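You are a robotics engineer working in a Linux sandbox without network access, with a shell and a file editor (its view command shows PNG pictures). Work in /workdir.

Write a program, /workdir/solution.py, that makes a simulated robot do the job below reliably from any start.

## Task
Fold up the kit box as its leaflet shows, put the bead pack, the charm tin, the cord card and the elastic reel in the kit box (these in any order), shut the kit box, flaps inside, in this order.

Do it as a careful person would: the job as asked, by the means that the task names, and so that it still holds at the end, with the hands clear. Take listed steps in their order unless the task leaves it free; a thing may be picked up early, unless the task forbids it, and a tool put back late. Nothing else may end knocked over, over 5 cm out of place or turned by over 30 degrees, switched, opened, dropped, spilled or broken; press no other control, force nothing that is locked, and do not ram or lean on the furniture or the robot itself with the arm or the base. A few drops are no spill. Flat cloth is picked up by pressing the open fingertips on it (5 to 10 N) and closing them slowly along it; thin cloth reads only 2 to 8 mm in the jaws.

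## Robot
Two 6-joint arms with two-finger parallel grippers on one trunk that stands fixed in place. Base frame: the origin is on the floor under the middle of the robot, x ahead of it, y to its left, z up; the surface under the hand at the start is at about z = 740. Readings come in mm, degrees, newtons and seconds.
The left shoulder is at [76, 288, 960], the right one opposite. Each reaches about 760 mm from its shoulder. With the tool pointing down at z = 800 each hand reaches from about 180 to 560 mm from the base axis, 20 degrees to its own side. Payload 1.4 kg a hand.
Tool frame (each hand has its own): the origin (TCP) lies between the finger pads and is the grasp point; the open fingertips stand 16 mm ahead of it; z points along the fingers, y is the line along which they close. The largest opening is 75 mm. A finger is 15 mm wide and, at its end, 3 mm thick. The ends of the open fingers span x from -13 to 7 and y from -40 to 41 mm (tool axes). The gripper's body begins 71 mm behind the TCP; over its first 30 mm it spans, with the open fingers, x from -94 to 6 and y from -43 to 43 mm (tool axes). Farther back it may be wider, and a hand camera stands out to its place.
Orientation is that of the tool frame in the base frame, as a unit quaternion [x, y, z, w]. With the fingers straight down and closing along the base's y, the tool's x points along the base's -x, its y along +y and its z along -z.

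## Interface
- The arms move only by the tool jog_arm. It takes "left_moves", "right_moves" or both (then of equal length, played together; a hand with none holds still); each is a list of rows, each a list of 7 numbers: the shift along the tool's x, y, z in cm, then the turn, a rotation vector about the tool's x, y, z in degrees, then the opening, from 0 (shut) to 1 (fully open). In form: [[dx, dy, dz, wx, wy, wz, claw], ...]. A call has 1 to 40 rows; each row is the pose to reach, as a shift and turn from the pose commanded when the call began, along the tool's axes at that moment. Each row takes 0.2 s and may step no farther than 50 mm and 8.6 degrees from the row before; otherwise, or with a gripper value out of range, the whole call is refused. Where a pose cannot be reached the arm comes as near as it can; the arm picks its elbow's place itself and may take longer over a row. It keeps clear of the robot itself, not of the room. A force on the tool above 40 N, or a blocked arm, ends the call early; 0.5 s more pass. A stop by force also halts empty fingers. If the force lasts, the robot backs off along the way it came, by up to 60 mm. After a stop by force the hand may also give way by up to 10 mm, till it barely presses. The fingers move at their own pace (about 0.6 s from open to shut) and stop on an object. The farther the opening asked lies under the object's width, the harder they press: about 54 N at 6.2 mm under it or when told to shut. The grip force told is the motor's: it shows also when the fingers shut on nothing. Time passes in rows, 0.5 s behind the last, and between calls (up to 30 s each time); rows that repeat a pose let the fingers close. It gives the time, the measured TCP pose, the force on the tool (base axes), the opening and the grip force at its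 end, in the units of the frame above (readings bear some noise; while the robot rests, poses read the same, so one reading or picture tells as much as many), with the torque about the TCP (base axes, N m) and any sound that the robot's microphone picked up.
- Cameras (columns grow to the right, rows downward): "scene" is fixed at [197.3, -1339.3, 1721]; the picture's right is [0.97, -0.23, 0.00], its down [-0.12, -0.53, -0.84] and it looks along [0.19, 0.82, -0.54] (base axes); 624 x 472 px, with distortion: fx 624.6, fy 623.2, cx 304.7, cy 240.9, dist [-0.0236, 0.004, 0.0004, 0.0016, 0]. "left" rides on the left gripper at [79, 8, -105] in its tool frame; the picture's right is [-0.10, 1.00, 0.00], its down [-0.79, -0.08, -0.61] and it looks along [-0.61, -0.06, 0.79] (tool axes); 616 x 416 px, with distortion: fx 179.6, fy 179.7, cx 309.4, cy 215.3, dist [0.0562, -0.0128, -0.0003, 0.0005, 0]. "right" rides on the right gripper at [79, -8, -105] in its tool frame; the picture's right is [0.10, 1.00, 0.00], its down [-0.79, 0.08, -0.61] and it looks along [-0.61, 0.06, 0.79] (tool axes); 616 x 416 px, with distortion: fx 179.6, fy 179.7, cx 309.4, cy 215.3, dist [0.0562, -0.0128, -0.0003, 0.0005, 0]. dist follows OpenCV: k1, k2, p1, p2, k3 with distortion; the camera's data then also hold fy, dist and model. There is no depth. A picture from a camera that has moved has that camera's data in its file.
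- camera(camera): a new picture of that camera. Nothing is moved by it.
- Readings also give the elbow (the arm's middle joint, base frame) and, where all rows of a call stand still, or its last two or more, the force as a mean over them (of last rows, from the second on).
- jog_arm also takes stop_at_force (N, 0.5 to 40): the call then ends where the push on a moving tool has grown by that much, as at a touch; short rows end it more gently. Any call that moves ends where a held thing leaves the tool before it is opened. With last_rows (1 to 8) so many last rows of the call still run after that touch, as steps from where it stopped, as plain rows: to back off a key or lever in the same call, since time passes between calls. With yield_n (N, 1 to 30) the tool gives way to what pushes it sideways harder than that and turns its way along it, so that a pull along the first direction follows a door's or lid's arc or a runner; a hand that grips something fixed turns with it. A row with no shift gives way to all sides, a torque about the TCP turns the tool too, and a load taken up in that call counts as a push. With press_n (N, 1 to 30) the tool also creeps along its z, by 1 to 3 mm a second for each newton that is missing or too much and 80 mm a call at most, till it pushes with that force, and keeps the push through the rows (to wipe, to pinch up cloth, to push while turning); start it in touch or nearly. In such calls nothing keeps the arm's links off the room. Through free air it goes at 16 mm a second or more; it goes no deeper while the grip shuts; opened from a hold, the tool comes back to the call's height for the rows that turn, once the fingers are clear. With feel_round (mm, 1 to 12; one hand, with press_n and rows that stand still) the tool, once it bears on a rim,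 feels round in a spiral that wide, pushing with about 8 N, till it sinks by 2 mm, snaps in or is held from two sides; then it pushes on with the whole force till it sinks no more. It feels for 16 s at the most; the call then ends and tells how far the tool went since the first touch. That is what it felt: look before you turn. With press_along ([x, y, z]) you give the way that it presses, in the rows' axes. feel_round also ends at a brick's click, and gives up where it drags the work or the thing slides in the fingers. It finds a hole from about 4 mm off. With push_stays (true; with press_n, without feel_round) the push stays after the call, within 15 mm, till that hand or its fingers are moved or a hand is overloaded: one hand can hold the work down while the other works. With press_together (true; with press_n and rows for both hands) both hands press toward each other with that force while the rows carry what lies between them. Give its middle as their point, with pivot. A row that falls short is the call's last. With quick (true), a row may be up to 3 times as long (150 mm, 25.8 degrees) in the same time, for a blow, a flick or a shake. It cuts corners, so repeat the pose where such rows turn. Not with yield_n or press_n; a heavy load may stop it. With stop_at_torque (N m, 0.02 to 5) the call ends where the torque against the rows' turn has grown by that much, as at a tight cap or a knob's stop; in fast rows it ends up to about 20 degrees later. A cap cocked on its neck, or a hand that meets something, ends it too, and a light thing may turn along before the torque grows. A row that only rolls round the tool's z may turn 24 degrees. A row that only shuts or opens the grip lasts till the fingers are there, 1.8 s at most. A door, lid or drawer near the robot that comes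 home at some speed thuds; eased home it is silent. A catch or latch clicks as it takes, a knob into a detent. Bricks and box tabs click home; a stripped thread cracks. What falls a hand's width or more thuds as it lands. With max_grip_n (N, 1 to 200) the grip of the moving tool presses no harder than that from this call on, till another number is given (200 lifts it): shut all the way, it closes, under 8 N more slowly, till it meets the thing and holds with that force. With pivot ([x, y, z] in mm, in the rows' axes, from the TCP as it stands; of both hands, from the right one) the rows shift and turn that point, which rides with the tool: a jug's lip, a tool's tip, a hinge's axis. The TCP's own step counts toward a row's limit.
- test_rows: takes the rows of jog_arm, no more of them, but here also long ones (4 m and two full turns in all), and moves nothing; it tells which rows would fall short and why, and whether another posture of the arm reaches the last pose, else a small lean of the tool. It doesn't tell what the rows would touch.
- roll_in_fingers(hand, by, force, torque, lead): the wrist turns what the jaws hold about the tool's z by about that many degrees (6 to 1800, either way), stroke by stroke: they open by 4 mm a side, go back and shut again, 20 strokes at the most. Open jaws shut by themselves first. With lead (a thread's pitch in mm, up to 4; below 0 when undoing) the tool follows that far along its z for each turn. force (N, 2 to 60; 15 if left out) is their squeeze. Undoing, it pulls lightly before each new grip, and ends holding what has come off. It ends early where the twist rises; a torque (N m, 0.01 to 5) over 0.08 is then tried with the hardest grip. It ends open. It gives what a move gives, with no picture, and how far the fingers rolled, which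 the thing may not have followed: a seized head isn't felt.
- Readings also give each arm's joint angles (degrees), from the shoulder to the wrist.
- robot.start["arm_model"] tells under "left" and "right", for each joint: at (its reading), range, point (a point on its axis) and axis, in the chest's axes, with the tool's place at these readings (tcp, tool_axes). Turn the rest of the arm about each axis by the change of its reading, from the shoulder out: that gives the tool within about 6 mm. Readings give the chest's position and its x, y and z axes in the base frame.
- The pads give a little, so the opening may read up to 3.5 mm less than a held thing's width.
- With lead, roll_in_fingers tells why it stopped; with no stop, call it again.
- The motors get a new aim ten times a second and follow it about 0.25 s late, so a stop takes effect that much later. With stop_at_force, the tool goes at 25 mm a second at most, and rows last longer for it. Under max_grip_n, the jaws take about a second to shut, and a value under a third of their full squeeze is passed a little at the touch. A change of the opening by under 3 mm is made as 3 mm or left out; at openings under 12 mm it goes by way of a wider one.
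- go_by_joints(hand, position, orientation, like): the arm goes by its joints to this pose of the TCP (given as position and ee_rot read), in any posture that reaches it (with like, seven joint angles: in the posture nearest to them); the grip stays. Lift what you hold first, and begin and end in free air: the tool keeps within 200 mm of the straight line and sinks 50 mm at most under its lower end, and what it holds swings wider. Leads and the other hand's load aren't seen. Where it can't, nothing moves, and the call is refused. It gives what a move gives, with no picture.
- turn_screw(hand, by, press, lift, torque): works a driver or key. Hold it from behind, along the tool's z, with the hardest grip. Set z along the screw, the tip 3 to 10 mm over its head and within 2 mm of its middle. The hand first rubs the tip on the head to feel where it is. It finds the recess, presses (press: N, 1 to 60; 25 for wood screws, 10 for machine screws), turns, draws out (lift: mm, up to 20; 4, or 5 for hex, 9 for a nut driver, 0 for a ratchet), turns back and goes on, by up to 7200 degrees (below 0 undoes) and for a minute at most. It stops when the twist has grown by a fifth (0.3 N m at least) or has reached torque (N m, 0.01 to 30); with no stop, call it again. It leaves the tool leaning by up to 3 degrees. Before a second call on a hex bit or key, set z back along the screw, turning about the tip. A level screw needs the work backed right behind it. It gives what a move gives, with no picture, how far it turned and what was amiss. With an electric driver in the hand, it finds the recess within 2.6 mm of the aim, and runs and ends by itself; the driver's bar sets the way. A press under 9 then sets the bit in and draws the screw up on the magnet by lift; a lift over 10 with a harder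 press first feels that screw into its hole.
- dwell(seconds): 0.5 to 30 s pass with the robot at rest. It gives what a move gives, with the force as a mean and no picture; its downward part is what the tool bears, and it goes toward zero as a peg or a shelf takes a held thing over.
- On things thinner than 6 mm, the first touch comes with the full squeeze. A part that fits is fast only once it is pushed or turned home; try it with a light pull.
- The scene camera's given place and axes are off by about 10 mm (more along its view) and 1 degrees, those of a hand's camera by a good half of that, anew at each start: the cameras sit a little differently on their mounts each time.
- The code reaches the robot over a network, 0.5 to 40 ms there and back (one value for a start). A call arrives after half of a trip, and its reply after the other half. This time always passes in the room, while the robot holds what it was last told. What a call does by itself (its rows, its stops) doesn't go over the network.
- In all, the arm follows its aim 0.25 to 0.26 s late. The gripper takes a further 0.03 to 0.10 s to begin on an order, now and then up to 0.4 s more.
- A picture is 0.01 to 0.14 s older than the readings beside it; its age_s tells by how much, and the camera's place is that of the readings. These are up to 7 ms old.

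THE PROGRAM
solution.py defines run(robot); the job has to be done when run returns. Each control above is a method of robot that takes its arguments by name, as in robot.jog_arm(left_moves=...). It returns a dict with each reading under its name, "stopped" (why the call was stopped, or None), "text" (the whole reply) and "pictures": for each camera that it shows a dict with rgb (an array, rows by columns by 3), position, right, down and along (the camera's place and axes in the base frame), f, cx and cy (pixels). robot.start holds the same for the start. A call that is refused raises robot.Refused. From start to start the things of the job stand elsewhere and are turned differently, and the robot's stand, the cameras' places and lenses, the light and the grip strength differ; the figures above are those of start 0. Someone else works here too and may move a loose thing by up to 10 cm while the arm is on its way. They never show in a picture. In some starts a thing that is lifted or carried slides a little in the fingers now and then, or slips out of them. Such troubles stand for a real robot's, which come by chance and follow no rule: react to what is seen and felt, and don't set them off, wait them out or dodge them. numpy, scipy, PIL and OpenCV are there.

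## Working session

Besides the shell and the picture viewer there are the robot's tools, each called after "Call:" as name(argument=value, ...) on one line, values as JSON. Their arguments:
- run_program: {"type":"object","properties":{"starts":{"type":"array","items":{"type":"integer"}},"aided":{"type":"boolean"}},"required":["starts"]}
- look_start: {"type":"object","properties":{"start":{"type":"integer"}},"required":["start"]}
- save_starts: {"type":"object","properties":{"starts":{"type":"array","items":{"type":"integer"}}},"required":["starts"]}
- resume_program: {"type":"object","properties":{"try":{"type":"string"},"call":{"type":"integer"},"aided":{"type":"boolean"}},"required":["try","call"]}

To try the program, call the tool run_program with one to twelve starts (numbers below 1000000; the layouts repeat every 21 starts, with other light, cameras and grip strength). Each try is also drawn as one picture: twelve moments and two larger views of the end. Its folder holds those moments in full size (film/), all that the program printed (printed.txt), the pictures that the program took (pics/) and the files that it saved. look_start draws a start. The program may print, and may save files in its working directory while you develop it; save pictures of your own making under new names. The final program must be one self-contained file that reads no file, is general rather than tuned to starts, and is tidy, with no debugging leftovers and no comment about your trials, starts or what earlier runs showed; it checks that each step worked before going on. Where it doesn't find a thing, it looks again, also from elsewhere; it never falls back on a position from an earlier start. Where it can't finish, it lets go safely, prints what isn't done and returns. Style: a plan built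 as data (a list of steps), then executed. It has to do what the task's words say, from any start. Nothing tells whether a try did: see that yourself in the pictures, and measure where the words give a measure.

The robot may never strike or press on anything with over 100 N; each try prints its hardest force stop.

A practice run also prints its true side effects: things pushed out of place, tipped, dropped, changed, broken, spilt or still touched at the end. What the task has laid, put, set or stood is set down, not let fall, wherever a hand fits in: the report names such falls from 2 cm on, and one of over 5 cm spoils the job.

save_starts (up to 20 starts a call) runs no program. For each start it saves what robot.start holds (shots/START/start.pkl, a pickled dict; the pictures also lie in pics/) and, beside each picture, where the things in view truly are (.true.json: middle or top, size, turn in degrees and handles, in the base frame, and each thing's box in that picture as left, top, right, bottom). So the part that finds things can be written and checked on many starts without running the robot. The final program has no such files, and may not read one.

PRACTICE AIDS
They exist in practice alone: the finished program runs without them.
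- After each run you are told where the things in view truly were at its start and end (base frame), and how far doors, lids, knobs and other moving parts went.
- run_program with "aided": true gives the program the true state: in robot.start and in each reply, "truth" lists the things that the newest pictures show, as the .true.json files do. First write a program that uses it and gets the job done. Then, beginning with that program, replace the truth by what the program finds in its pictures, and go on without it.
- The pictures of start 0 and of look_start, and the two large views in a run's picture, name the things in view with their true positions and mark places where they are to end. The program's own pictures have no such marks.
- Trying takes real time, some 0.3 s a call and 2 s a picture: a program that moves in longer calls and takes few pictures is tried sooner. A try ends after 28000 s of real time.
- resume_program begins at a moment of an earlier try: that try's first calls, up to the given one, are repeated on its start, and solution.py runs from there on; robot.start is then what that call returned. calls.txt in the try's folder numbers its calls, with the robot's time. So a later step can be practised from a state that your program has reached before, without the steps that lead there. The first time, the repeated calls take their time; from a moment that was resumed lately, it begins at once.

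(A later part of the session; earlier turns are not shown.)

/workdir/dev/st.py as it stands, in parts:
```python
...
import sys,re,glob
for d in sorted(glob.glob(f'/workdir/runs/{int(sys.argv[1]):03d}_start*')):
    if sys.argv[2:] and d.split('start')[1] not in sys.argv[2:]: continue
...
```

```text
truly, at the start (base frame, mm): kit box middle [502.0, 113.0, 741.0], turned 12.0 degrees; bead pack middle [471.0, -227.0, 754.0], turned 45.0 degrees; kit box inside top [502.0, 115.0, 743.0], turned 12.0 degrees; charm tin middle [422.0, -178.0, 754.0], turned 46.0 degrees; cord card middle [368.0, -125.0, 754.0], turned 45.0 degrees; elastic reel middle [315.0, -73.0, 754.0], turned 46.0 degrees; beige goods board middle [393.0, -150.0, 743.0], turned 45.0 degrees; kit box left side middle [386.0, 89.0, 741.0], turned to 0.0 degrees (shut 90.0, open 0.0); kit box left back ear middle [369.0, 172.0, 741.0], turned to 0.0 degrees (shut 90.0, open 0.0); kit box left front ear middle [405.0, 3.0, 741.0], turned to -0.0 degrees (shut 90.0, open 0.0); kit box left lid wing middle [361.0, 256.0, 741.0], turned to 0.0 degrees (shut 90.0, open 0.0); kit box back wall middle [484.0, 197.0, 741.0], turned to -0.0 degrees (shut 90.0, open 0.0); kit box front wall middle [520.0, 29.0, 741.0], turned to -0.0 degrees (shut 90.0, open 0.0); kit box lid middle [467.0, 276.0, 741.0], turned to -0.0 degrees (shut 90.0, open 0.0); kit box wall top middle [525.0, 5.0, 741.0], turned to -0.0 degrees (shut 90.0, open 0.0); kit box inner wall middle [530.0, -19.0, 741.0], turned to 0.0 degrees (shut 90.0, open 0.0)
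truly, at the end (base frame, mm): kit box middle [410.0, 74.0, 741.0], turned -14.0 degrees; kit box inside top [411.0, 76.0, 743.0], turned -14.0 degrees; kit box wall top middle [396.0, 15.0, 785.0], turned to 88.0 degrees (shut 90.0, open 0.0); kit box lid middle [412.0, 81.0, 781.0], turned to 95.9 degrees (shut 90.0, open 0.0); kit box front wall middle [395.0, 11.0, 763.0], turned to 89.3 degrees (shut 90.0, open 0.0); kit box inner wall middle [397.0, 18.0, 764.0], turned to 91.1 degrees (shut 90.0, open 0.0); kit box lid flap middle [398.0, 23.0, 761.0], turned to 83.6 degrees (shut 90.0, open 0.0); kit box back wall middle [425.0, 137.0, 763.0], turned to 87.3 degrees (shut 90.0, open 0.0); kit box left front ear middle [328.0, 31.0, 763.0], turned to 89.5 degrees (shut 90.0, open 0.0); kit box left lid wing middle [322.0, 100.0, 765.0], turned to 91.3 degrees (shut 90.0, open 0.0); kit box left back ear middle [354.0, 150.0, 763.0], turned to 89.4 degrees (shut 90.0, open 0.0); kit box left side middle [316.0, 97.0, 763.0], turned to 89.9 degrees (shut 90.0, open 0.0); kit box right side middle [504.0, 51.0, 763.0], turned to 89.7 degrees (shut 90.0, open 0.0); beige goods board middle [393.0, -150.0, 743.0], turned 45.0 degrees
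truly, parts that move: kit box left side turns from 90 (shut) to 0 (open) degrees: 0 at the start, 0 to 138.2 on the way, 89.9 at the end; kit box left back ear turns from 90 (shut) to 0 (open) degrees: 0 at the start, -8.1 to 168.4 on the way, 89.4 at the end; kit box left front ear turns from 90 (shut) to 0 (open) degrees: -0 at the start, -8.1 to 164 on the way, 89.5 at the end; kit box left lid wing turns from 90 (shut) to 0 (open) degrees: 0 at the start, 0 to 155.4 on the way, 91.3 at the end; kit box back wall turns from 90 (shut) to 0 (open) degrees: -0 at the start, -0.3 to 90.6 on the way, 87.3 at the end; kit box front wall turns from 90 (shut) to 0 (open) degrees: -0 at the start, -0 to 91.1 on the way, 89.3 at the end; kit box lid turns from 90 (shut) to 0 (open) degrees: -0 at the start, -0.1 to 95.9 on the way, 95.9 at the end; kit box wall top turns from 90 (shut) to 0 (open) degrees: -0 at the start, -0 to 97.8 on the way, 88 at the end

start 193: the program ran to its end; ended at 869 s after 567 calls; force stops 0; side effects: none; picture: runs/083_start193/film.png
truly, at the start (base frame, mm): kit box middle [489.0, 150.0, 741.0], turned 45.0 degrees; bead pack middle [383.0, -135.0, 754.0], turned -94.0 degrees; kit box inside top [488.0, 151.0, 743.0], turned 45.0 degrees; charm tin middle [453.0, -140.0, 754.0], turned -94.0 degrees; cord card middle [527.0, -145.0, 754.0], turned -94.0 degrees; elastic reel middle [602.0, -150.0, 754.0], turned -94.0 degrees; kit box left back ear middle [346.0, 126.0, 741.0], turned to 0.0 degrees (shut 90.0, open 0.0); kit box left side middle [406.0, 66.0, 741.0], turned to 0.0 degrees (shut 90.0, open 0.0); kit box left lid wing middle [293.0, 192.0, 741.0], turned to 0.0 degrees (shut 90.0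, open 0.0); beige goods board middle [493.0, -143.0, 743.0], turned -94.0 degrees; kit box back wall middle [428.0, 210.0, 741.0], turned to -0.0 degrees (shut 90.0, open 0.0); kit box lid middle [371.0, 267.0, 741.0], turned to -0.0 degrees (shut 90.0, open 0.0); kit box left front ear middle [468.0, 4.0, 741.0], turned to -0.0 degrees (shut 90.0, open 0.0); kit box lid flap middle [317.0, 321.0, 741.0], turned to 0.0 degrees (shut 90.0, open 0.0); kit box front wall middle [550.0, 89.0, 741.0], turned to -0.0 degrees (shut 90.0, open 0.0); kit box wall top middle [568.0, 72.0, 741.0], turned to -0.0 degrees (shut 90.0, open 0.0)
truly, at the end (base frame, mm): kit box middle [389.0, 147.0, 741.0], turned -9.0 degrees; kit box inside top [390.0, 149.0, 743.0], turned -9.0 degrees; kit box lid middle [390.0, 154.0, 784.0], turned to 93.2 degrees (shut 90.0, open 0.0); kit box wall top middle [380.0, 87.0, 785.0], turned to 80.7 degrees (shut 90.0, open 0.0); kit box lid flap middle [381.0, 95.0, 767.0], turned to 86.3 degrees (shut 90.0, open 0.0); kit box inner wall middle [381.0, 90.0, 764.0], turned to 98.2 degrees (shut 90.0, open 0.0); kit box front wall middle [380.0, 83.0, 763.0], turned to 89.4 degrees (shut 90.0, open 0.0); kit box back wall middle [399.0, 211.0, 763.0], turned to 87.1 degrees (shut 90.0, open 0.0); kit box left front ear middle [312.0, 97.0, 763.0], turned to 89.5 degrees (shut 90.0, open 0.0); kit box left lid wing middle [301.0, 165.0, 768.0], turned to 97.3 degrees (shut 90.0, open 0.0); kit box left back ear middle [327.0, 218.0, 763.0], turned to 89.3 degrees (shut 90.0, open 0.0); kit box right side middle [485.0, 132.0, 763.0], turned to 89.5 degrees (shut 90.0, open 0.0); kit box left side middle [294.0, 161.0, 763.0], turned to 89.8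 degrees (shut 90.0, open 0.0); beige goods board middle [493.0, -143.0, 743.0], turned -94.0 degrees
truly, parts that move: kit box left back ear turns from 90 (shut) to 0 (open) degrees: 0 at the start, -27.9 to 172 on the way, 89.3 at the end; kit box left side turns from 90 (shut) to 0 (open) degrees: 0 at the start, 0 to 146.2 on the way, 89.8 at the end; kit box left lid wing turns from 90 (shut) to 0 (open) degrees: 0 at the start, 0 to 163 on the way, 97.3 at the end; kit box back wall turns from 90 (shut) to 0 (open) degrees: -0 at the start, -0.4 to 90.6 on the way, 87.1 at the end; kit box lid turns from 90 (shut) to 0 (open) degrees: -0 at the start, -0 to 93.2 on the way, 93.2 at the end; kit box left front ear turns from 90 (shut) to 0 (open) degrees: -0 at the start, -27.9 to 165.1 on the way, 89.5 at the end; kit box lid flap turns from 90 (shut) to 0 (open) degrees: 0 at the start, 0 to 111.5 on the way, 86.3 at the end; kit box front wall turns from 90 (shut) to 0 (open) degrees: -0 at the start, -0 to 90.7 on the way, 89.4 at the end

start 194: the program ran to its end; ended at 804 s after 548 calls; force stops 1, the hardest at 40 N; side effects: none; picture: runs/083_start194/film.png
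truly, at the start (base frame, mm): kit box middle [463.0, 224.0, 741.0], turned -67.0 degrees; bead pack middle [335.0, -169.0, 754.0], turned -46.0 degrees; kit box inside top [464.0, 224.0, 743.0], turned -67.0 degrees; charm tin middle [386.0, -121.0, 754.0], turned -46.0 degrees; cord card middle [440.0, -69.0, 754.0], turned -46.0 degrees; elastic reel middle [495.0, -17.0, 754.0], turned -46.0 degrees; kit box inner wall middle [339.0, 170.0, 741.0], turned to 0.0 degrees (shut 90.0, open 0.0); kit box wall top middle [361.0, 180.0, 741.0], turned to -0.0 degrees (shut 90.0, open 0.0); kit box front wall middle [384.0, 190.0, 741.0], turned to -0.0 degrees (shut 90.0, open 0.0); kit box right front ear middle [429.0, 80.0, 741.0], turned to -0.0 degrees (shut 90.0, open 0.0); beige goods board middle [415.0, -93.0, 743.0], turned -46.0 degrees; kit box left front ear middle [336.0, 297.0, 741.0], turned to -0.0 degrees (shut 90.0, open 0.0); kit box right side middle [510.0, 115.0, 741.0], turned to 0.0 degrees (shut 90.0, open 0.0); kit box left side middle [416.0, 332.0, 741.0], turned to 0.0 degrees (shut 90.0, open 0.0); kit box back wall middle [542.0, 257.0, 741.0], turned to -0.0 degrees (shut 90.0, open 0.0); kit box right back ear middle [588.0, 149.0, 741.0], turned to 0.0 degrees (shut 90.0, open 0.0)
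truly, at the end (base frame, mm): kit box middle [367.0, 197.0, 741.0], turned -12.0 degrees; kit box inside top [367.0, 198.0, 743.0], turned -12.0 degrees; kit box wall top middle [354.0, 137.0, 785.0], turned to 82.4 degrees (shut 90.0, open 0.0); kit box lid middle [369.0, 203.0, 781.0], turned to 95.8 degrees (shut 90.0, open 0.0); kit box front wall middle [354.0, 134.0, 763.0], turned to 89.4 degrees (shut 90.0, open 0.0); kit box inner wall middle [355.0, 141.0, 764.0], turned to 96.5 degrees (shut 90.0, open 0.0); kit box back wall middle [381.0, 260.0, 763.0], turned to 87.3 degrees (shut 90.0, open 0.0); kit box lid flap middle [356.0, 145.0, 761.0], turned to 83.7 degrees (shut 90.0, open 0.0); kit box left back ear middle [309.0, 271.0, 763.0], turned to 89.4 degrees (shut 90.0, open 0.0); kit box left lid wing middle [280.0, 220.0, 765.0], turned to 98.7 degrees (shut 90.0, open 0.0); kit box right lid wing middle [456.0, 183.0, 765.0], turned to 97.2 degrees (shut 90.0, open 0.0); kit box left side middle [273.0, 217.0, 763.0], turned to 89.9 degrees (shut 90.0, open 0.0); kit box right side middle [461.0, 177.0, 763.0], turned to 90.1 degrees (shut 90.0, open 0.0); beige goods board middle [415.0, -93.0, 743.0], turned -46.0 degrees
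truly, parts that move: kit box inner wall turns from 90 (shut) to 0 (open) degrees: 0 at the start, 0 to 110.6 on the way, 96.5 at the end; kit box wall top turns from 90 (shut) to 0 (open) degrees: -0 at the start, -0 to 98.6 on the way, 82.4 at the end; kit box front wall turns from 90 (shut) to 0 (open) degrees: -0 at the start, -0 to 91 on the way, 89.4 at the end; kit box right front ear turns from 90 (shut) to 0 (open) degrees: -0 at the start, -27.9 to 165.2 on the way, 89.5 at the end; kit box left front ear turns from 90 (shut) to 0 (open) degrees: -0 at the start, -14.2 to 164.5 on the way, 89.5 at the end; kit box right side turns from 90 (shut) to 0 (open) degrees: 0 at the start, 0 to 146.5 on the way, 90.1 at the end; kit box left side turns from 90 (shut) to 0 (open) degrees: 0 at the start, 0 to 141.1 on the way, 89.9 at the end; kit box back wall turns from 90 (shut) to 0 (open) degrees: -0 at the start, -0.3 to 90.6 on the way, 87.3 at the end

start 195: the program ran to its end; ended at 826 s after 548 calls; force stops 0; side effects: none; picture: runs/083_start195/film.png
truly, at the start (base frame, mm): kit box middle [435.0, 186.0, 741.0], turned -88.0 degrees; bead pack middle [442.0, -32.0, 754.0], turned -121.0 degrees; kit box inside top [436.0, 186.0, 743.0], turned -88.0 degrees; charm tin middle [502.0, -68.0, 754.0], turned -121.0 degrees; cord card middle [566.0, -107.0, 754.0], turned -121.0 degrees; elastic reel middle [630.0, -147.0, 754.0], turned -121.0 degrees; kit box right front ear middle [350.0, 66.0, 741.0], turned to -0.0 degrees (shut 90.0, open 0.0); kit box wall top middle [324.0, 183.0, 741.0], turned to -0.0 degrees (shut 90.0, open 0.0); kit box inner wall middle [300.0, 182.0, 741.0], turned to 0.0 degrees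 (shut 90.0, open 0.0); kit box front wall middle [349.0, 184.0, 741.0], turned to -0.0 degrees (shut 90.0, open 0.0); kit box right side middle [438.0, 68.0, 741.0], turned to 0.0 degrees (shut 90.0, open 0.0); kit box left front ear middle [344.0, 302.0, 741.0], turned to -0.0 degrees (shut 90.0, open 0.0); kit box right back ear middle [523.0, 71.0, 741.0], turned to 0.0 degrees (shut 90.0, open 0.0); kit box back wall middle [520.0, 189.0, 741.0], turned to -0.0 degrees (shut 90.0, open 0.0); kit box left side middle [431.0, 304.0, 741.0], turned to 0.0 degrees (shut 90.0, open 0.0); beige goods board middle [536.0, -89.0, 743.0], turned -121.0 degrees
truly, at the end (base frame, mm): kit box middle [372.0, 164.0, 741.0], turned -21.0 degrees; kit box inside top [373.0, 165.0, 743.0], turned -21.0 degrees; kit box wall top middle [351.0, 107.0, 785.0], turned to 82.2 degrees (shut 90.0, open 0.0); kit box lid middle [375.0, 170.0, 781.0], turned to 95.9 degrees (shut 90.0, open 0.0); kit box front wall middle [350.0, 104.0, 763.0], turned to 89.4 degrees (shut 90.0, open 0.0); kit box inner wall middle [352.0, 110.0, 764.0], turned to 96.8 degrees (shut 90.0, open 0.0); kit box lid flap middle [354.0, 114.0, 761.0], turned to 83.6 degrees (shut 90.0, open 0.0); kit box back wall middle [395.0, 225.0, 763.0], turned to 87.3 degrees (shut 90.0, open 0.0); kit box left lid wing middle [289.0, 200.0, 765.0], turned to 95.7 degrees (shut 90.0, open 0.0); kit box left back ear middle [326.0, 246.0, 763.0], turned to 89.3 degrees (shut 90.0, open 0.0); kit box left side middle [282.0, 198.0, 763.0], turned to 89.8 degrees (shut 90.0, open 0.0); kit box right side middle [463.0, 130.0, 763.0], turned to 89.8 degrees (shut 90.0, open 0.0); beige goods board middle [538.0,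 -89.0, 743.0], turned -121.0 degrees
truly, parts that move: kit box right front ear turns from 90 (shut) to 0 (open) degrees: -0 at the start, -17.7 to 163.6 on the way, 89.5 at the end; kit box wall top turns from 90 (shut) to 0 (open) degrees: -0 at the start, -0 to 98.1 on the way, 82.2 at the end; kit box inner wall turns from 90 (shut) to 0 (open) degrees: 0 at the start, 0 to 110.1 on the way, 96.8 at the end; kit box front wall turns from 90 (shut) to 0 (open) degrees: -0 at the start, -0 to 90.8 on the way, 89.4 at the end; kit box right side turns from 90 (shut) to 0 (open) degrees: 0 at the start, 0 to 142.2 on the way, 89.8 at the end; kit box left front ear turns from 90 (shut) to 0 (open) degrees: -0 at the start, -19.5 to 165.1 on the way, 89.5 at the end; kit box right back ear turns from 90 (shut) to 0 (open) degrees: 0 at the start, -17.6 to 172 on the way, 89.4 at the end; kit box back wall turns from 90 (shut) to 0 (open) degrees: -0 at the start, -0.6 to 90.6 on the way, 87.3 at the end

start 196: the program ran to its end; ended at 839 s after 543 calls; force stops 0; side effects: none; picture: runs/083_start196/film.png
truly, at the start (base frame, mm): kit box middle [494.0, 216.0, 741.0], turned -81.0 degrees; bead pack middle [606.0, -111.0, 754.0], turned 59.0 degrees; kit box inside top [495.0, 216.0, 743.0], turned -81.0 degrees; charm tin middle [546.0, -74.0, 754.0], turned 59.0 degrees; cord card middle [482.0, -35.0, 754.0], turned 59.0 degrees; elastic reel middle [418.0, 4.0, 754.0], turned 59.0 degrees; kit box inner wall middle [360.0, 195.0, 741.0], turned to -0.0 degrees (shut 90.0, open 0.0); kit box wall top middle [384.0, 199.0, 741.0], turned to -0.0 degrees (shut 90.0, open 0.0); kit box front wall middle [409.0, 203.0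, 741.0], turned to -0.0 degrees (shut 90.0, open 0.0); beige goods board middle [512.0, -53.0, 743.0], turned 59.0 degrees; kit box right front ear middle [426.0, 86.0, 741.0], turned to -0.0 degrees (shut 90.0, open 0.0); kit box left front ear middle [388.0, 319.0, 741.0], turned to -0.0 degrees (shut 90.0, open 0.0); kit box right side middle [512.0, 100.0, 741.0], turned to 0.0 degrees (shut 90.0, open 0.0); kit box left side middle [475.0, 333.0, 741.0], turned to 0.0 degrees (shut 90.0, open 0.0); kit box back wall middle [578.0, 230.0, 741.0], turned to -0.0 degrees (shut 90.0, open 0.0); kit box right back ear middle [596.0, 113.0, 741.0], turned to 0.0 degrees (shut 90.0, open 0.0)
truly, at the end (base frame, mm): kit box inside top [458.0, 165.0, 743.0], turned -13.0 degrees; kit box wall top middle [444.0, 104.0, 785.0], turned to 80.4 degrees (shut 90.0, open 0.0); kit box lid middle [459.0, 170.0, 783.0], turned to 94.6 degrees (shut 90.0, open 0.0); kit box inner wall middle [445.0, 107.0, 765.0], turned to 98.5 degrees (shut 90.0, open 0.0); kit box front wall middle [443.0, 100.0, 763.0], turned to 89.4 degrees (shut 90.0, open 0.0); kit box lid flap middle [446.0, 112.0, 763.0], turned to 84.9 degrees (shut 90.0, open 0.0); kit box back wall middle [472.0, 227.0, 763.0], turned to 87.2 degrees (shut 90.0, open 0.0); kit box left lid wing middle [370.0, 188.0, 767.0], turned to 94.9 degrees (shut 90.0, open 0.0); kit box right side middle [552.0, 142.0, 763.0], turned to 89.8 degrees (shut 90.0, open 0.0); kit box left side middle [364.0, 185.0, 763.0], turned to 90.0 degrees (shut 90.0, open 0.0); beige goods board middle [512.0, -54.0, 743.0], turned 59.0 degrees
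truly, parts that move: kit box inner wall turns from 90 (shut) to 0 (open) degrees: -0 at the start, -0 to 110.7 on the way, 98.5 at the end; kit box wall top turns from 90 (shut) to 0 (open) degrees: -0 at the start, -0 to 96.7 on the way, 80.4 at the end; kit box front wall turns from 90 (shut) to 0 (open) degrees: -0 at the start, -0 to 90.7 on the way, 89.4 at the end; kit box right front ear turns from 90 (shut) to 0 (open) degrees: -0 at the start, -11.7 to 165.7 on the way, 89.5 at the end; kit box left front ear turns from 90 (shut) to 0 (open) degrees: -0 at the start, -13.9 to 165.1 on the way, 89.6 at the end; kit box right side turns from 90 (shut) to 0 (open) degrees: 0 at the start, 0 to 139.9 on the way, 89.8 at the end; kit box left side turns from 90 (shut) to 0 (open) degrees: 0 at the start, 0 to 141 on the way, 90 at the end; kit box back wall turns from 90 (shut) to 0 (open) degrees: -0 at the start, -0.3 to 90.6 on the way, 87.2 at the end

start 197: the program ran to its end; ended at 771 s after 500 calls; force stops 0; side effects: none; picture: runs/083_start197/film.png
truly, at the start (base frame, mm): kit box middle [482.0, 84.0, 741.0], turned -111.0 degrees; bead pack middle [452.0, -125.0, 754.0], turned -101.0 degrees; kit box inside top [484.0, 84.0, 743.0], turned -111.0 degrees; charm tin middle [521.0, -138.0, 754.0], turned -101.0 degrees; cord card middle [594.0, -153.0, 754.0], turned -101.0 degrees; elastic reel middle [668.0, -167.0, 754.0], turned -101.0 degrees; kit box inner wall middle [357.0, 134.0, 741.0], turned to 0.0 degrees (shut 90.0, open 0.0); kit box wall top middle [379.0, 125.0, 741.0], turned to -0.0 degrees (shut 90.0, open 0.0); kit box front wall middle [402.0, 116.0, 741.0], turned to -0.0 degrees (shut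 90.0, open 0.0); kit box right front ear middle [358.0, 6.0, 741.0], turned to -0.0 degrees (shut 90.0, open 0.0); kit box right side middle [439.0, -26.0, 741.0], turned to 0.0 degrees (shut 90.0, open 0.0); kit box left front ear middle [443.0, 226.0, 741.0], turned to -0.0 degrees (shut 90.0, open 0.0); beige goods board middle [560.0, -146.0, 743.0], turned -101.0 degrees; kit box left side middle [525.0, 195.0, 741.0], turned to 0.0 degrees (shut 90.0, open 0.0); kit box right back ear middle [519.0, -56.0, 741.0], turned to 0.0 degrees (shut 90.0, open 0.0); kit box back wall middle [562.0, 53.0, 741.0], turned to -0.0 degrees (shut 90.0, open 0.0)
truly, at the end (base frame, mm): kit box middle [370.0, 146.0, 741.0], turned -22.0 degrees; kit box inside top [371.0, 147.0, 743.0], turned -22.0 degrees; kit box lid middle [373.0, 152.0, 781.0], turned to 95.7 degrees (shut 90.0, open 0.0); kit box wall top middle [347.0, 89.0, 785.0], turned to 82.2 degrees (shut 90.0, open 0.0); kit box inner wall middle [349.0, 93.0, 764.0], turned to 96.8 degrees (shut 90.0, open 0.0); kit box front wall middle [346.0, 86.0, 763.0], turned to 89.4 degrees (shut 90.0, open 0.0); kit box lid flap middle [350.0, 97.0, 761.0], turned to 83.8 degrees (shut 90.0, open 0.0); kit box back wall middle [394.0, 206.0, 763.0], turned to 87.3 degrees (shut 90.0, open 0.0); kit box left lid wing middle [288.0, 184.0, 765.0], turned to 96.7 degrees (shut 90.0, open 0.0); kit box left back ear middle [326.0, 229.0, 763.0], turned to 89.3 degrees (shut 90.0, open 0.0); kit box right lid wing middle [455.0, 117.0, 765.0], turned to 97.2 degrees (shut 90.0, open 0.0); kit box left side middle [280.0, 182.0, 763.0], turned to 89.8 degrees (shut 90.0, open 0.0); kit box right side middle [459.0,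 110.0, 763.0], turned to 90.5 degrees (shut 90.0, open 0.0); beige goods board middle [561.0, -146.0, 743.0], turned -101.0 degrees
truly, parts that move: kit box inner wall turns from 90 (shut) to 0 (open) degrees: 0 at the start, 0 to 110.3 on the way, 96.8 at the end; kit box wall top turns from 90 (shut) to 0 (open) degrees: -0 at the start, -0 to 98.5 on the way, 82.2 at the end; kit box front wall turns from 90 (shut) to 0 (open) degrees: -0 at the start, -0 to 90.7 on the way, 89.4 at the end; kit box right front ear turns from 90 (shut) to 0 (open) degrees: -0 at the start, -11.8 to 163 on the way, 89.6 at the end; kit box right side turns from 90 (shut) to 0 (open) degrees: 0 at the start, 0 to 140 on the way, 90.5 at the end; kit box left front ear turns from 90 (shut) to 0 (open) degrees: -0 at the start, -22.1 to 165.6 on the way, 89.5 at the end; kit box left side turns from 90 (shut) to 0 (open) degrees: 0 at the start, 0 to 143.8 on the way, 89.8 at the end; kit box right back ear turns from 90 (shut) to 0 (open) degrees: 0 at the start, -11.8 to 172 on the way, 89.2 at the end

start 198: the program ran to its end; ended at 783 s after 520 calls; force stops 0; side effects: none; picture: runs/083_start198/film.png
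truly, at the start (base frame, mm): kit box middle [480.0, -1.0, 741.0], turned -26.0 degrees; bead pack middle [469.0, -234.0, 754.0], turned -99.0 degrees; kit box inside top [481.0, 1.0, 743.0], turned -26.0 degrees; charm tin middle [538.0, -244.0, 754.0], turned -99.0 degrees; cord card middle [613.0, -256.0, 754.0], turned -99.0 degrees; elastic reel middle [687.0, -267.0, 754.0], turned -99.0 degrees; kit box left front ear middle [336.0, -29.0, 741.0], turned to -0.0 degrees (shut 90.0, open 0.0); kit box left side middle [374.0, 51.0, 741.0], turned to 0.0 degrees (shut 90.0, open 0.0); kit box left back ear middle [411.0, 127.0, 741.0], turned to 0.0 degrees (shut 90.0, open 0.0); kit box front wall middle [443.0, -78.0, 741.0], turned to -0.0 degrees (shut 90.0, open 0.0); kit box wall top middle [432.0, -100.0, 741.0], turned to -0.0 degrees (shut 90.0, open 0.0); kit box inner wall middle [422.0, -122.0, 741.0], turned to 0.0 degrees (shut 90.0, open 0.0); kit box back wall middle [517.0, 77.0, 741.0], turned to -0.0 degrees (shut 90.0, open 0.0); kit box left lid wing middle [456.0, 198.0, 741.0], turned to 0.0 degrees (shut 90.0, open 0.0); beige goods board middle [578.0, -251.0, 743.0], turned -99.0 degrees; kit box right front ear middle [548.0, -131.0, 741.0], turned to -0.0 degrees (shut 90.0, open 0.0)
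truly, at the end (base frame, mm): kit box middle [501.0, -6.0, 741.0], turned -21.0 degrees; kit box inside top [501.0, -4.0, 743.0], turned -21.0 degrees; kit box lid middle [503.0, -1.0, 781.0], turned to 93.4 degrees (shut 90.0, open 0.0); kit box wall top middle [479.0, -63.0, 785.0], turned to 82.3 degrees (shut 90.0, open 0.0); kit box inner wall middle [480.0, -59.0, 764.0], turned to 96.6 degrees (shut 90.0, open 0.0); kit box front wall middle [478.0, -66.0, 763.0], turned to 89.4 degrees (shut 90.0, open 0.0); kit box lid flap middle [482.0, -56.0, 761.0], turned to 86.7 degrees (shut 90.0, open 0.0); kit box back wall middle [523.0, 54.0, 763.0], turned to 89.8 degrees (shut 90.0, open 0.0); kit box left lid wing middle [418.0, 29.0, 765.0], turned to 97.1 degrees (shut 90.0, open 0.0); kit box left back ear middle [455.0, 77.0, 763.0], turned to 89.5 degrees (shut 90.0, open 0.0); kit box left side middle [410.0, 29.0, 763.0], turned to 89.5 degrees (shut 90.0, open 0.0); kit box right side middle [591.0, -40.0, 763.0], turned to 89.6 degrees (shut 90.0, open 0.0); beige goods board middle [579.0, -250.0, 743.0], turned -99.0 degrees; box leaflet middle [890.0, 98.0, 873.0], turned -75.0 degrees
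truly, parts that move: kit box left front ear turns from 90 (shut) to 0 (open) degrees: -0 at the start, -13.3 to 164.9 on the way, 89.5 at the end; kit box left side turns from 90 (shut) to 0 (open) degrees: 0 at the start, 0 to 140.7 on the way, 89.5 at the end; kit box left back ear turns from 90 (shut) to 0 (open) degrees: 0 at the start, -13.3 to 171.9 on the way, 89.5 at the end; kit box front wall turns from 90 (shut) to 0 (open) degrees: -0 at the start, -0 to 90.9 on the way, 89.4 at the end; kit box wall top turns from 90 (shut) to 0 (open) degrees: -0 at the start, -0 to 97.9 on the way, 82.3 at the end; kit box inner wall turns from 90 (shut) to 0 (open) degrees: 0 at the start, 0 to 109.1 on the way, 96.6 at the end; kit box back wall turns from 90 (shut) to 0 (open) degrees: -0 at the start, -0.2 to 90.6 on the way, 89.8 at the end; kit box left lid wing turns from 90 (shut) to 0 (open) degrees: 0 at the start, 0 to 162.6 on the way, 97.1 at the end

start 199: the program ran to its end; ended at 789 s after 518 calls; force stops 0; side effects: none; picture: runs/083_start199/film.png
truly, at the start (base frame, mm): kit box middle [438.0, 17.0, 741.0], turned -75.0 degrees; bead pack middle [389.0, -201.0, 754.0], turned -85.0 degrees; kit box inside top [440.0, 17.0, 743.0], turned -75.0 degrees; charm tin middle [459.0, -195.0, 754.0], turned -85.0 degrees; cord card middle [534.0, -189.0, 754.0], turned -85.0 degrees; elastic reel middle [609.0, -183.0, 754.0], turned -85.0 degrees; kit box inner wall middle [308.0, -18.0, 741.0], turned to -0.0 degrees (shut 90.0, open 0.0); kit box wall top middle [331.0, -12.0, 741.0], turned to -0.0 degrees (shut 90.0, open 0.0); kit box front wall middle [355.0, -5.0, 741.0], turned to -0.0 degrees (shut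 90.0, open 0.0); kit box left front ear middle [323.0, 108.0, 741.0], turned to -0.0 degrees (shut 90.0, open 0.0); kit box left side middle [408.0, 131.0, 741.0], turned to 0.0 degrees (shut 90.0, open 0.0); kit box right front ear middle [384.0, -120.0, 741.0], turned to -0.0 degrees (shut 90.0, open 0.0); kit box right side middle [469.0, -97.0, 741.0], turned to 0.0 degrees (shut 90.0, open 0.0); kit box back wall middle [521.0, 39.0, 741.0], turned to -0.0 degrees (shut 90.0, open 0.0); kit box left back ear middle [490.0, 153.0, 741.0], turned to 0.0 degrees (shut 90.0, open 0.0); beige goods board middle [499.0, -192.0, 743.0], turned -85.0 degrees
truly, at the end (base frame, mm): kit box middle [446.0, 42.0, 741.0], turned -17.0 degrees; kit box inside top [447.0, 44.0, 743.0], turned -17.0 degrees; kit box lid middle [448.0, 49.0, 781.0], turned to 95.8 degrees (shut 90.0, open 0.0); kit box wall top middle [428.0, -16.0, 785.0], turned to 84.5 degrees (shut 90.0, open 0.0); kit box front wall middle [427.0, -19.0, 763.0], turned to 89.3 degrees (shut 90.0, open 0.0); kit box inner wall middle [429.0, -12.0, 764.0], turned to 94.5 degrees (shut 90.0, open 0.0); kit box back wall middle [465.0, 105.0, 763.0], turned to 87.3 degrees (shut 90.0, open 0.0); kit box lid flap middle [431.0, -8.0, 761.0], turned to 83.8 degrees (shut 90.0, open 0.0); kit box left front ear middle [362.0, 4.0, 763.0], turned to 89.5 degrees (shut 90.0, open 0.0); kit box left back ear middle [395.0, 122.0, 763.0], turned to 89.3 degrees (shut 90.0, open 0.0); kit box left lid wing middle [361.0, 73.0, 765.0], turned to 96.8 degrees (shut 90.0, open 0.0); kit box left side middle [354.0, 70.0, 763.0], turned to 89.7 degrees (shut 90.0, open 0.0); kit box right side middle [538.0, 14.0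, 763.0], turned to 90.3 degrees (shut 90.0, open 0.0); beige goods board middle [499.0, -192.0, 743.0], turned -85.0 degrees
truly, parts that move: kit box inner wall turns from 90 (shut) to 0 (open) degrees: -0 at the start, -0 to 109.9 on the way, 94.5 at the end; kit box wall top turns from 90 (shut) to 0 (open) degrees: -0 at the start, -0 to 98.3 on the way, 84.5 at the end; kit box front wall turns from 90 (shut) to 0 (open) degrees: -0 at the start, -0 to 90.8 on the way, 89.3 at the end; kit box left front ear turns from 90 (shut) to 0 (open) degrees: -0 at the start, -14.5 to 164.8 on the way, 89.5 at the end; kit box left side turns from 90 (shut) to 0 (open) degrees: 0 at the start, 0 to 141.3 on the way, 89.7 at the end; kit box right front ear turns from 90 (shut) to 0 (open) degrees: -0 at the start, -24.6 to 164.1 on the way, 89.6 at the end; kit box right side turns from 90 (shut) to 0 (open) degrees: 0 at the start, 0 to 144.8 on the way, 90.3 at the end; kit box back wall turns from 90 (shut) to 0 (open) degrees: -0 at the start, -0.3 to 90.6 on the way, 87.3 at the end

start 200: the program ran to its end; ended at 812 s after 537 calls; force stops 0; side effects: none; picture: runs/083_start200/film.png
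truly, at the start (base frame, mm): kit box middle [425.0, 138.0, 741.0], turned 50.0 degrees; bead pack middle [388.0, -148.0, 754.0], turned -74.0 degrees; kit box inside top [424.0, 139.0, 743.0], turned 50.0 degrees; charm tin middle [455.0, -129.0, 754.0], turned -74.0 degrees; cord card middle [527.0, -109.0, 754.0], turned -74.0 degrees; elastic reel middle [599.0, -88.0, 754.0], turned -74.0 degrees; kit box left back ear middle [285.0, 102.0, 741.0], turned to 0.0 degrees (shut 90.0, open 0.0); kit box left lid wing middle [226.0, 163.0, 741.0], turned to 0.0 degrees (shut 90.0, open 0.0); kit box left front ear middle [417.0, -9.0, 741.0], turned to -0.0 degrees (shut 90.0, open 0.0); kit box left side middle [350.0, 47.0, 741.0], turned to 0.0 degrees (shut 90.0, open 0.0); kit box back wall middle [359.0, 193.0, 741.0], turned to -0.0 degrees (shut 90.0, open 0.0); beige goods board middle [493.0, -118.0, 743.0], turned -74.0 degrees; kit box lid middle [298.0, 244.0, 741.0], turned to -0.0 degrees (shut 90.0, open 0.0); kit box lid flap middle [239.0, 293.0, 741.0], turned to 0.0 degrees (shut 90.0, open 0.0); kit box front wall middle [491.0, 83.0, 741.0], turned to -0.0 degrees (shut 90.0, open 0.0); kit box wall top middle [510.0, 67.0, 741.0], turned to -0.0 degrees (shut 90.0, open 0.0)
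truly, at the end (base frame, mm): kit box middle [442.0, 80.0, 741.0], turned -12.0 degrees; kit box inside top [442.0, 82.0, 743.0], turned -12.0 degrees; kit box wall top middle [429.0, 20.0, 785.0], turned to 82.7 degrees (shut 90.0, open 0.0); kit box lid middle [444.0, 87.0, 782.0], turned to 95.0 degrees (shut 90.0, open 0.0); kit box front wall middle [428.0, 17.0, 763.0], turned to 89.4 degrees (shut 90.0, open 0.0); kit box inner wall middle [430.0, 24.0, 764.0], turned to 96.3 degrees (shut 90.0, open 0.0); kit box lid flap middle [431.0, 28.0, 763.0], turned to 84.5 degrees (shut 90.0, open 0.0); kit box back wall middle [456.0, 144.0, 763.0], turned to 87.2 degrees (shut 90.0, open 0.0); kit box left front ear middle [361.0, 35.0, 763.0], turned to 89.5 degrees (shut 90.0, open 0.0); kit box left back ear middle [384.0, 155.0, 763.0], turned to 89.3 degrees (shut 90.0, open 0.0); kit box left lid wing middle [354.0, 104.0, 766.0], turned to 93.8 degrees (shut 90.0, open 0.0); kit box right lid wing middle [531.0, 66.0, 766.0], turned to 97.1 degrees (shut 90.0, open 0.0); kit box left side middle [348.0, 100.0, 763.0], turned to 89.7 degrees (shut 90.0, open 0.0); kit box right side middle [536.0, 59.0, 763.0], turned to 89.7 degrees (shut 90.0, open 0.0); beige goods board middle [494.0, -118.0, 743.0], turned -74.0 degrees; box leaflet middle [846.0, 74.0, 873.0], turned -76.0 degrees
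truly, parts that move: kit box left back ear turns from 90 (shut) to 0 (open) degrees: 0 at the start, -26.3 to 172 on the way, 89.3 at the end; kit box left lid wing turns from 90 (shut) to 0 (open) degrees: 0 at the start, 0 to 157.8 on the way, 93.8 at the end; kit box left front ear turns from 90 (shut) to 0 (open) degrees: -0 at the start, -26.3 to 164.6 on the way, 89.5 at the end; kit box left side turns from 90 (shut) to 0 (open) degrees: 0 at the start, 0 to 145.4 on the way, 89.7 at the end; kit box back wall turns from 90 (shut) to 0 (open) degrees: -0 at the start, -0.2 to 90.6 on the way, 87.2 at the end; kit box lid turns from 90 (shut) to 0 (open) degrees: -0 at the start, -0.2 to 95 on the way, 95 at the end; kit box lid flap turns from 90 (shut) to 0 (open) degrees: 0 at the start, 0 to 108.1 on the way, 84.5 at the end; kit box front wall turns from 90 (shut) to 0 (open) degrees: -0 at the start, -0 to 90.7 on the way, 89.4 at the end
```

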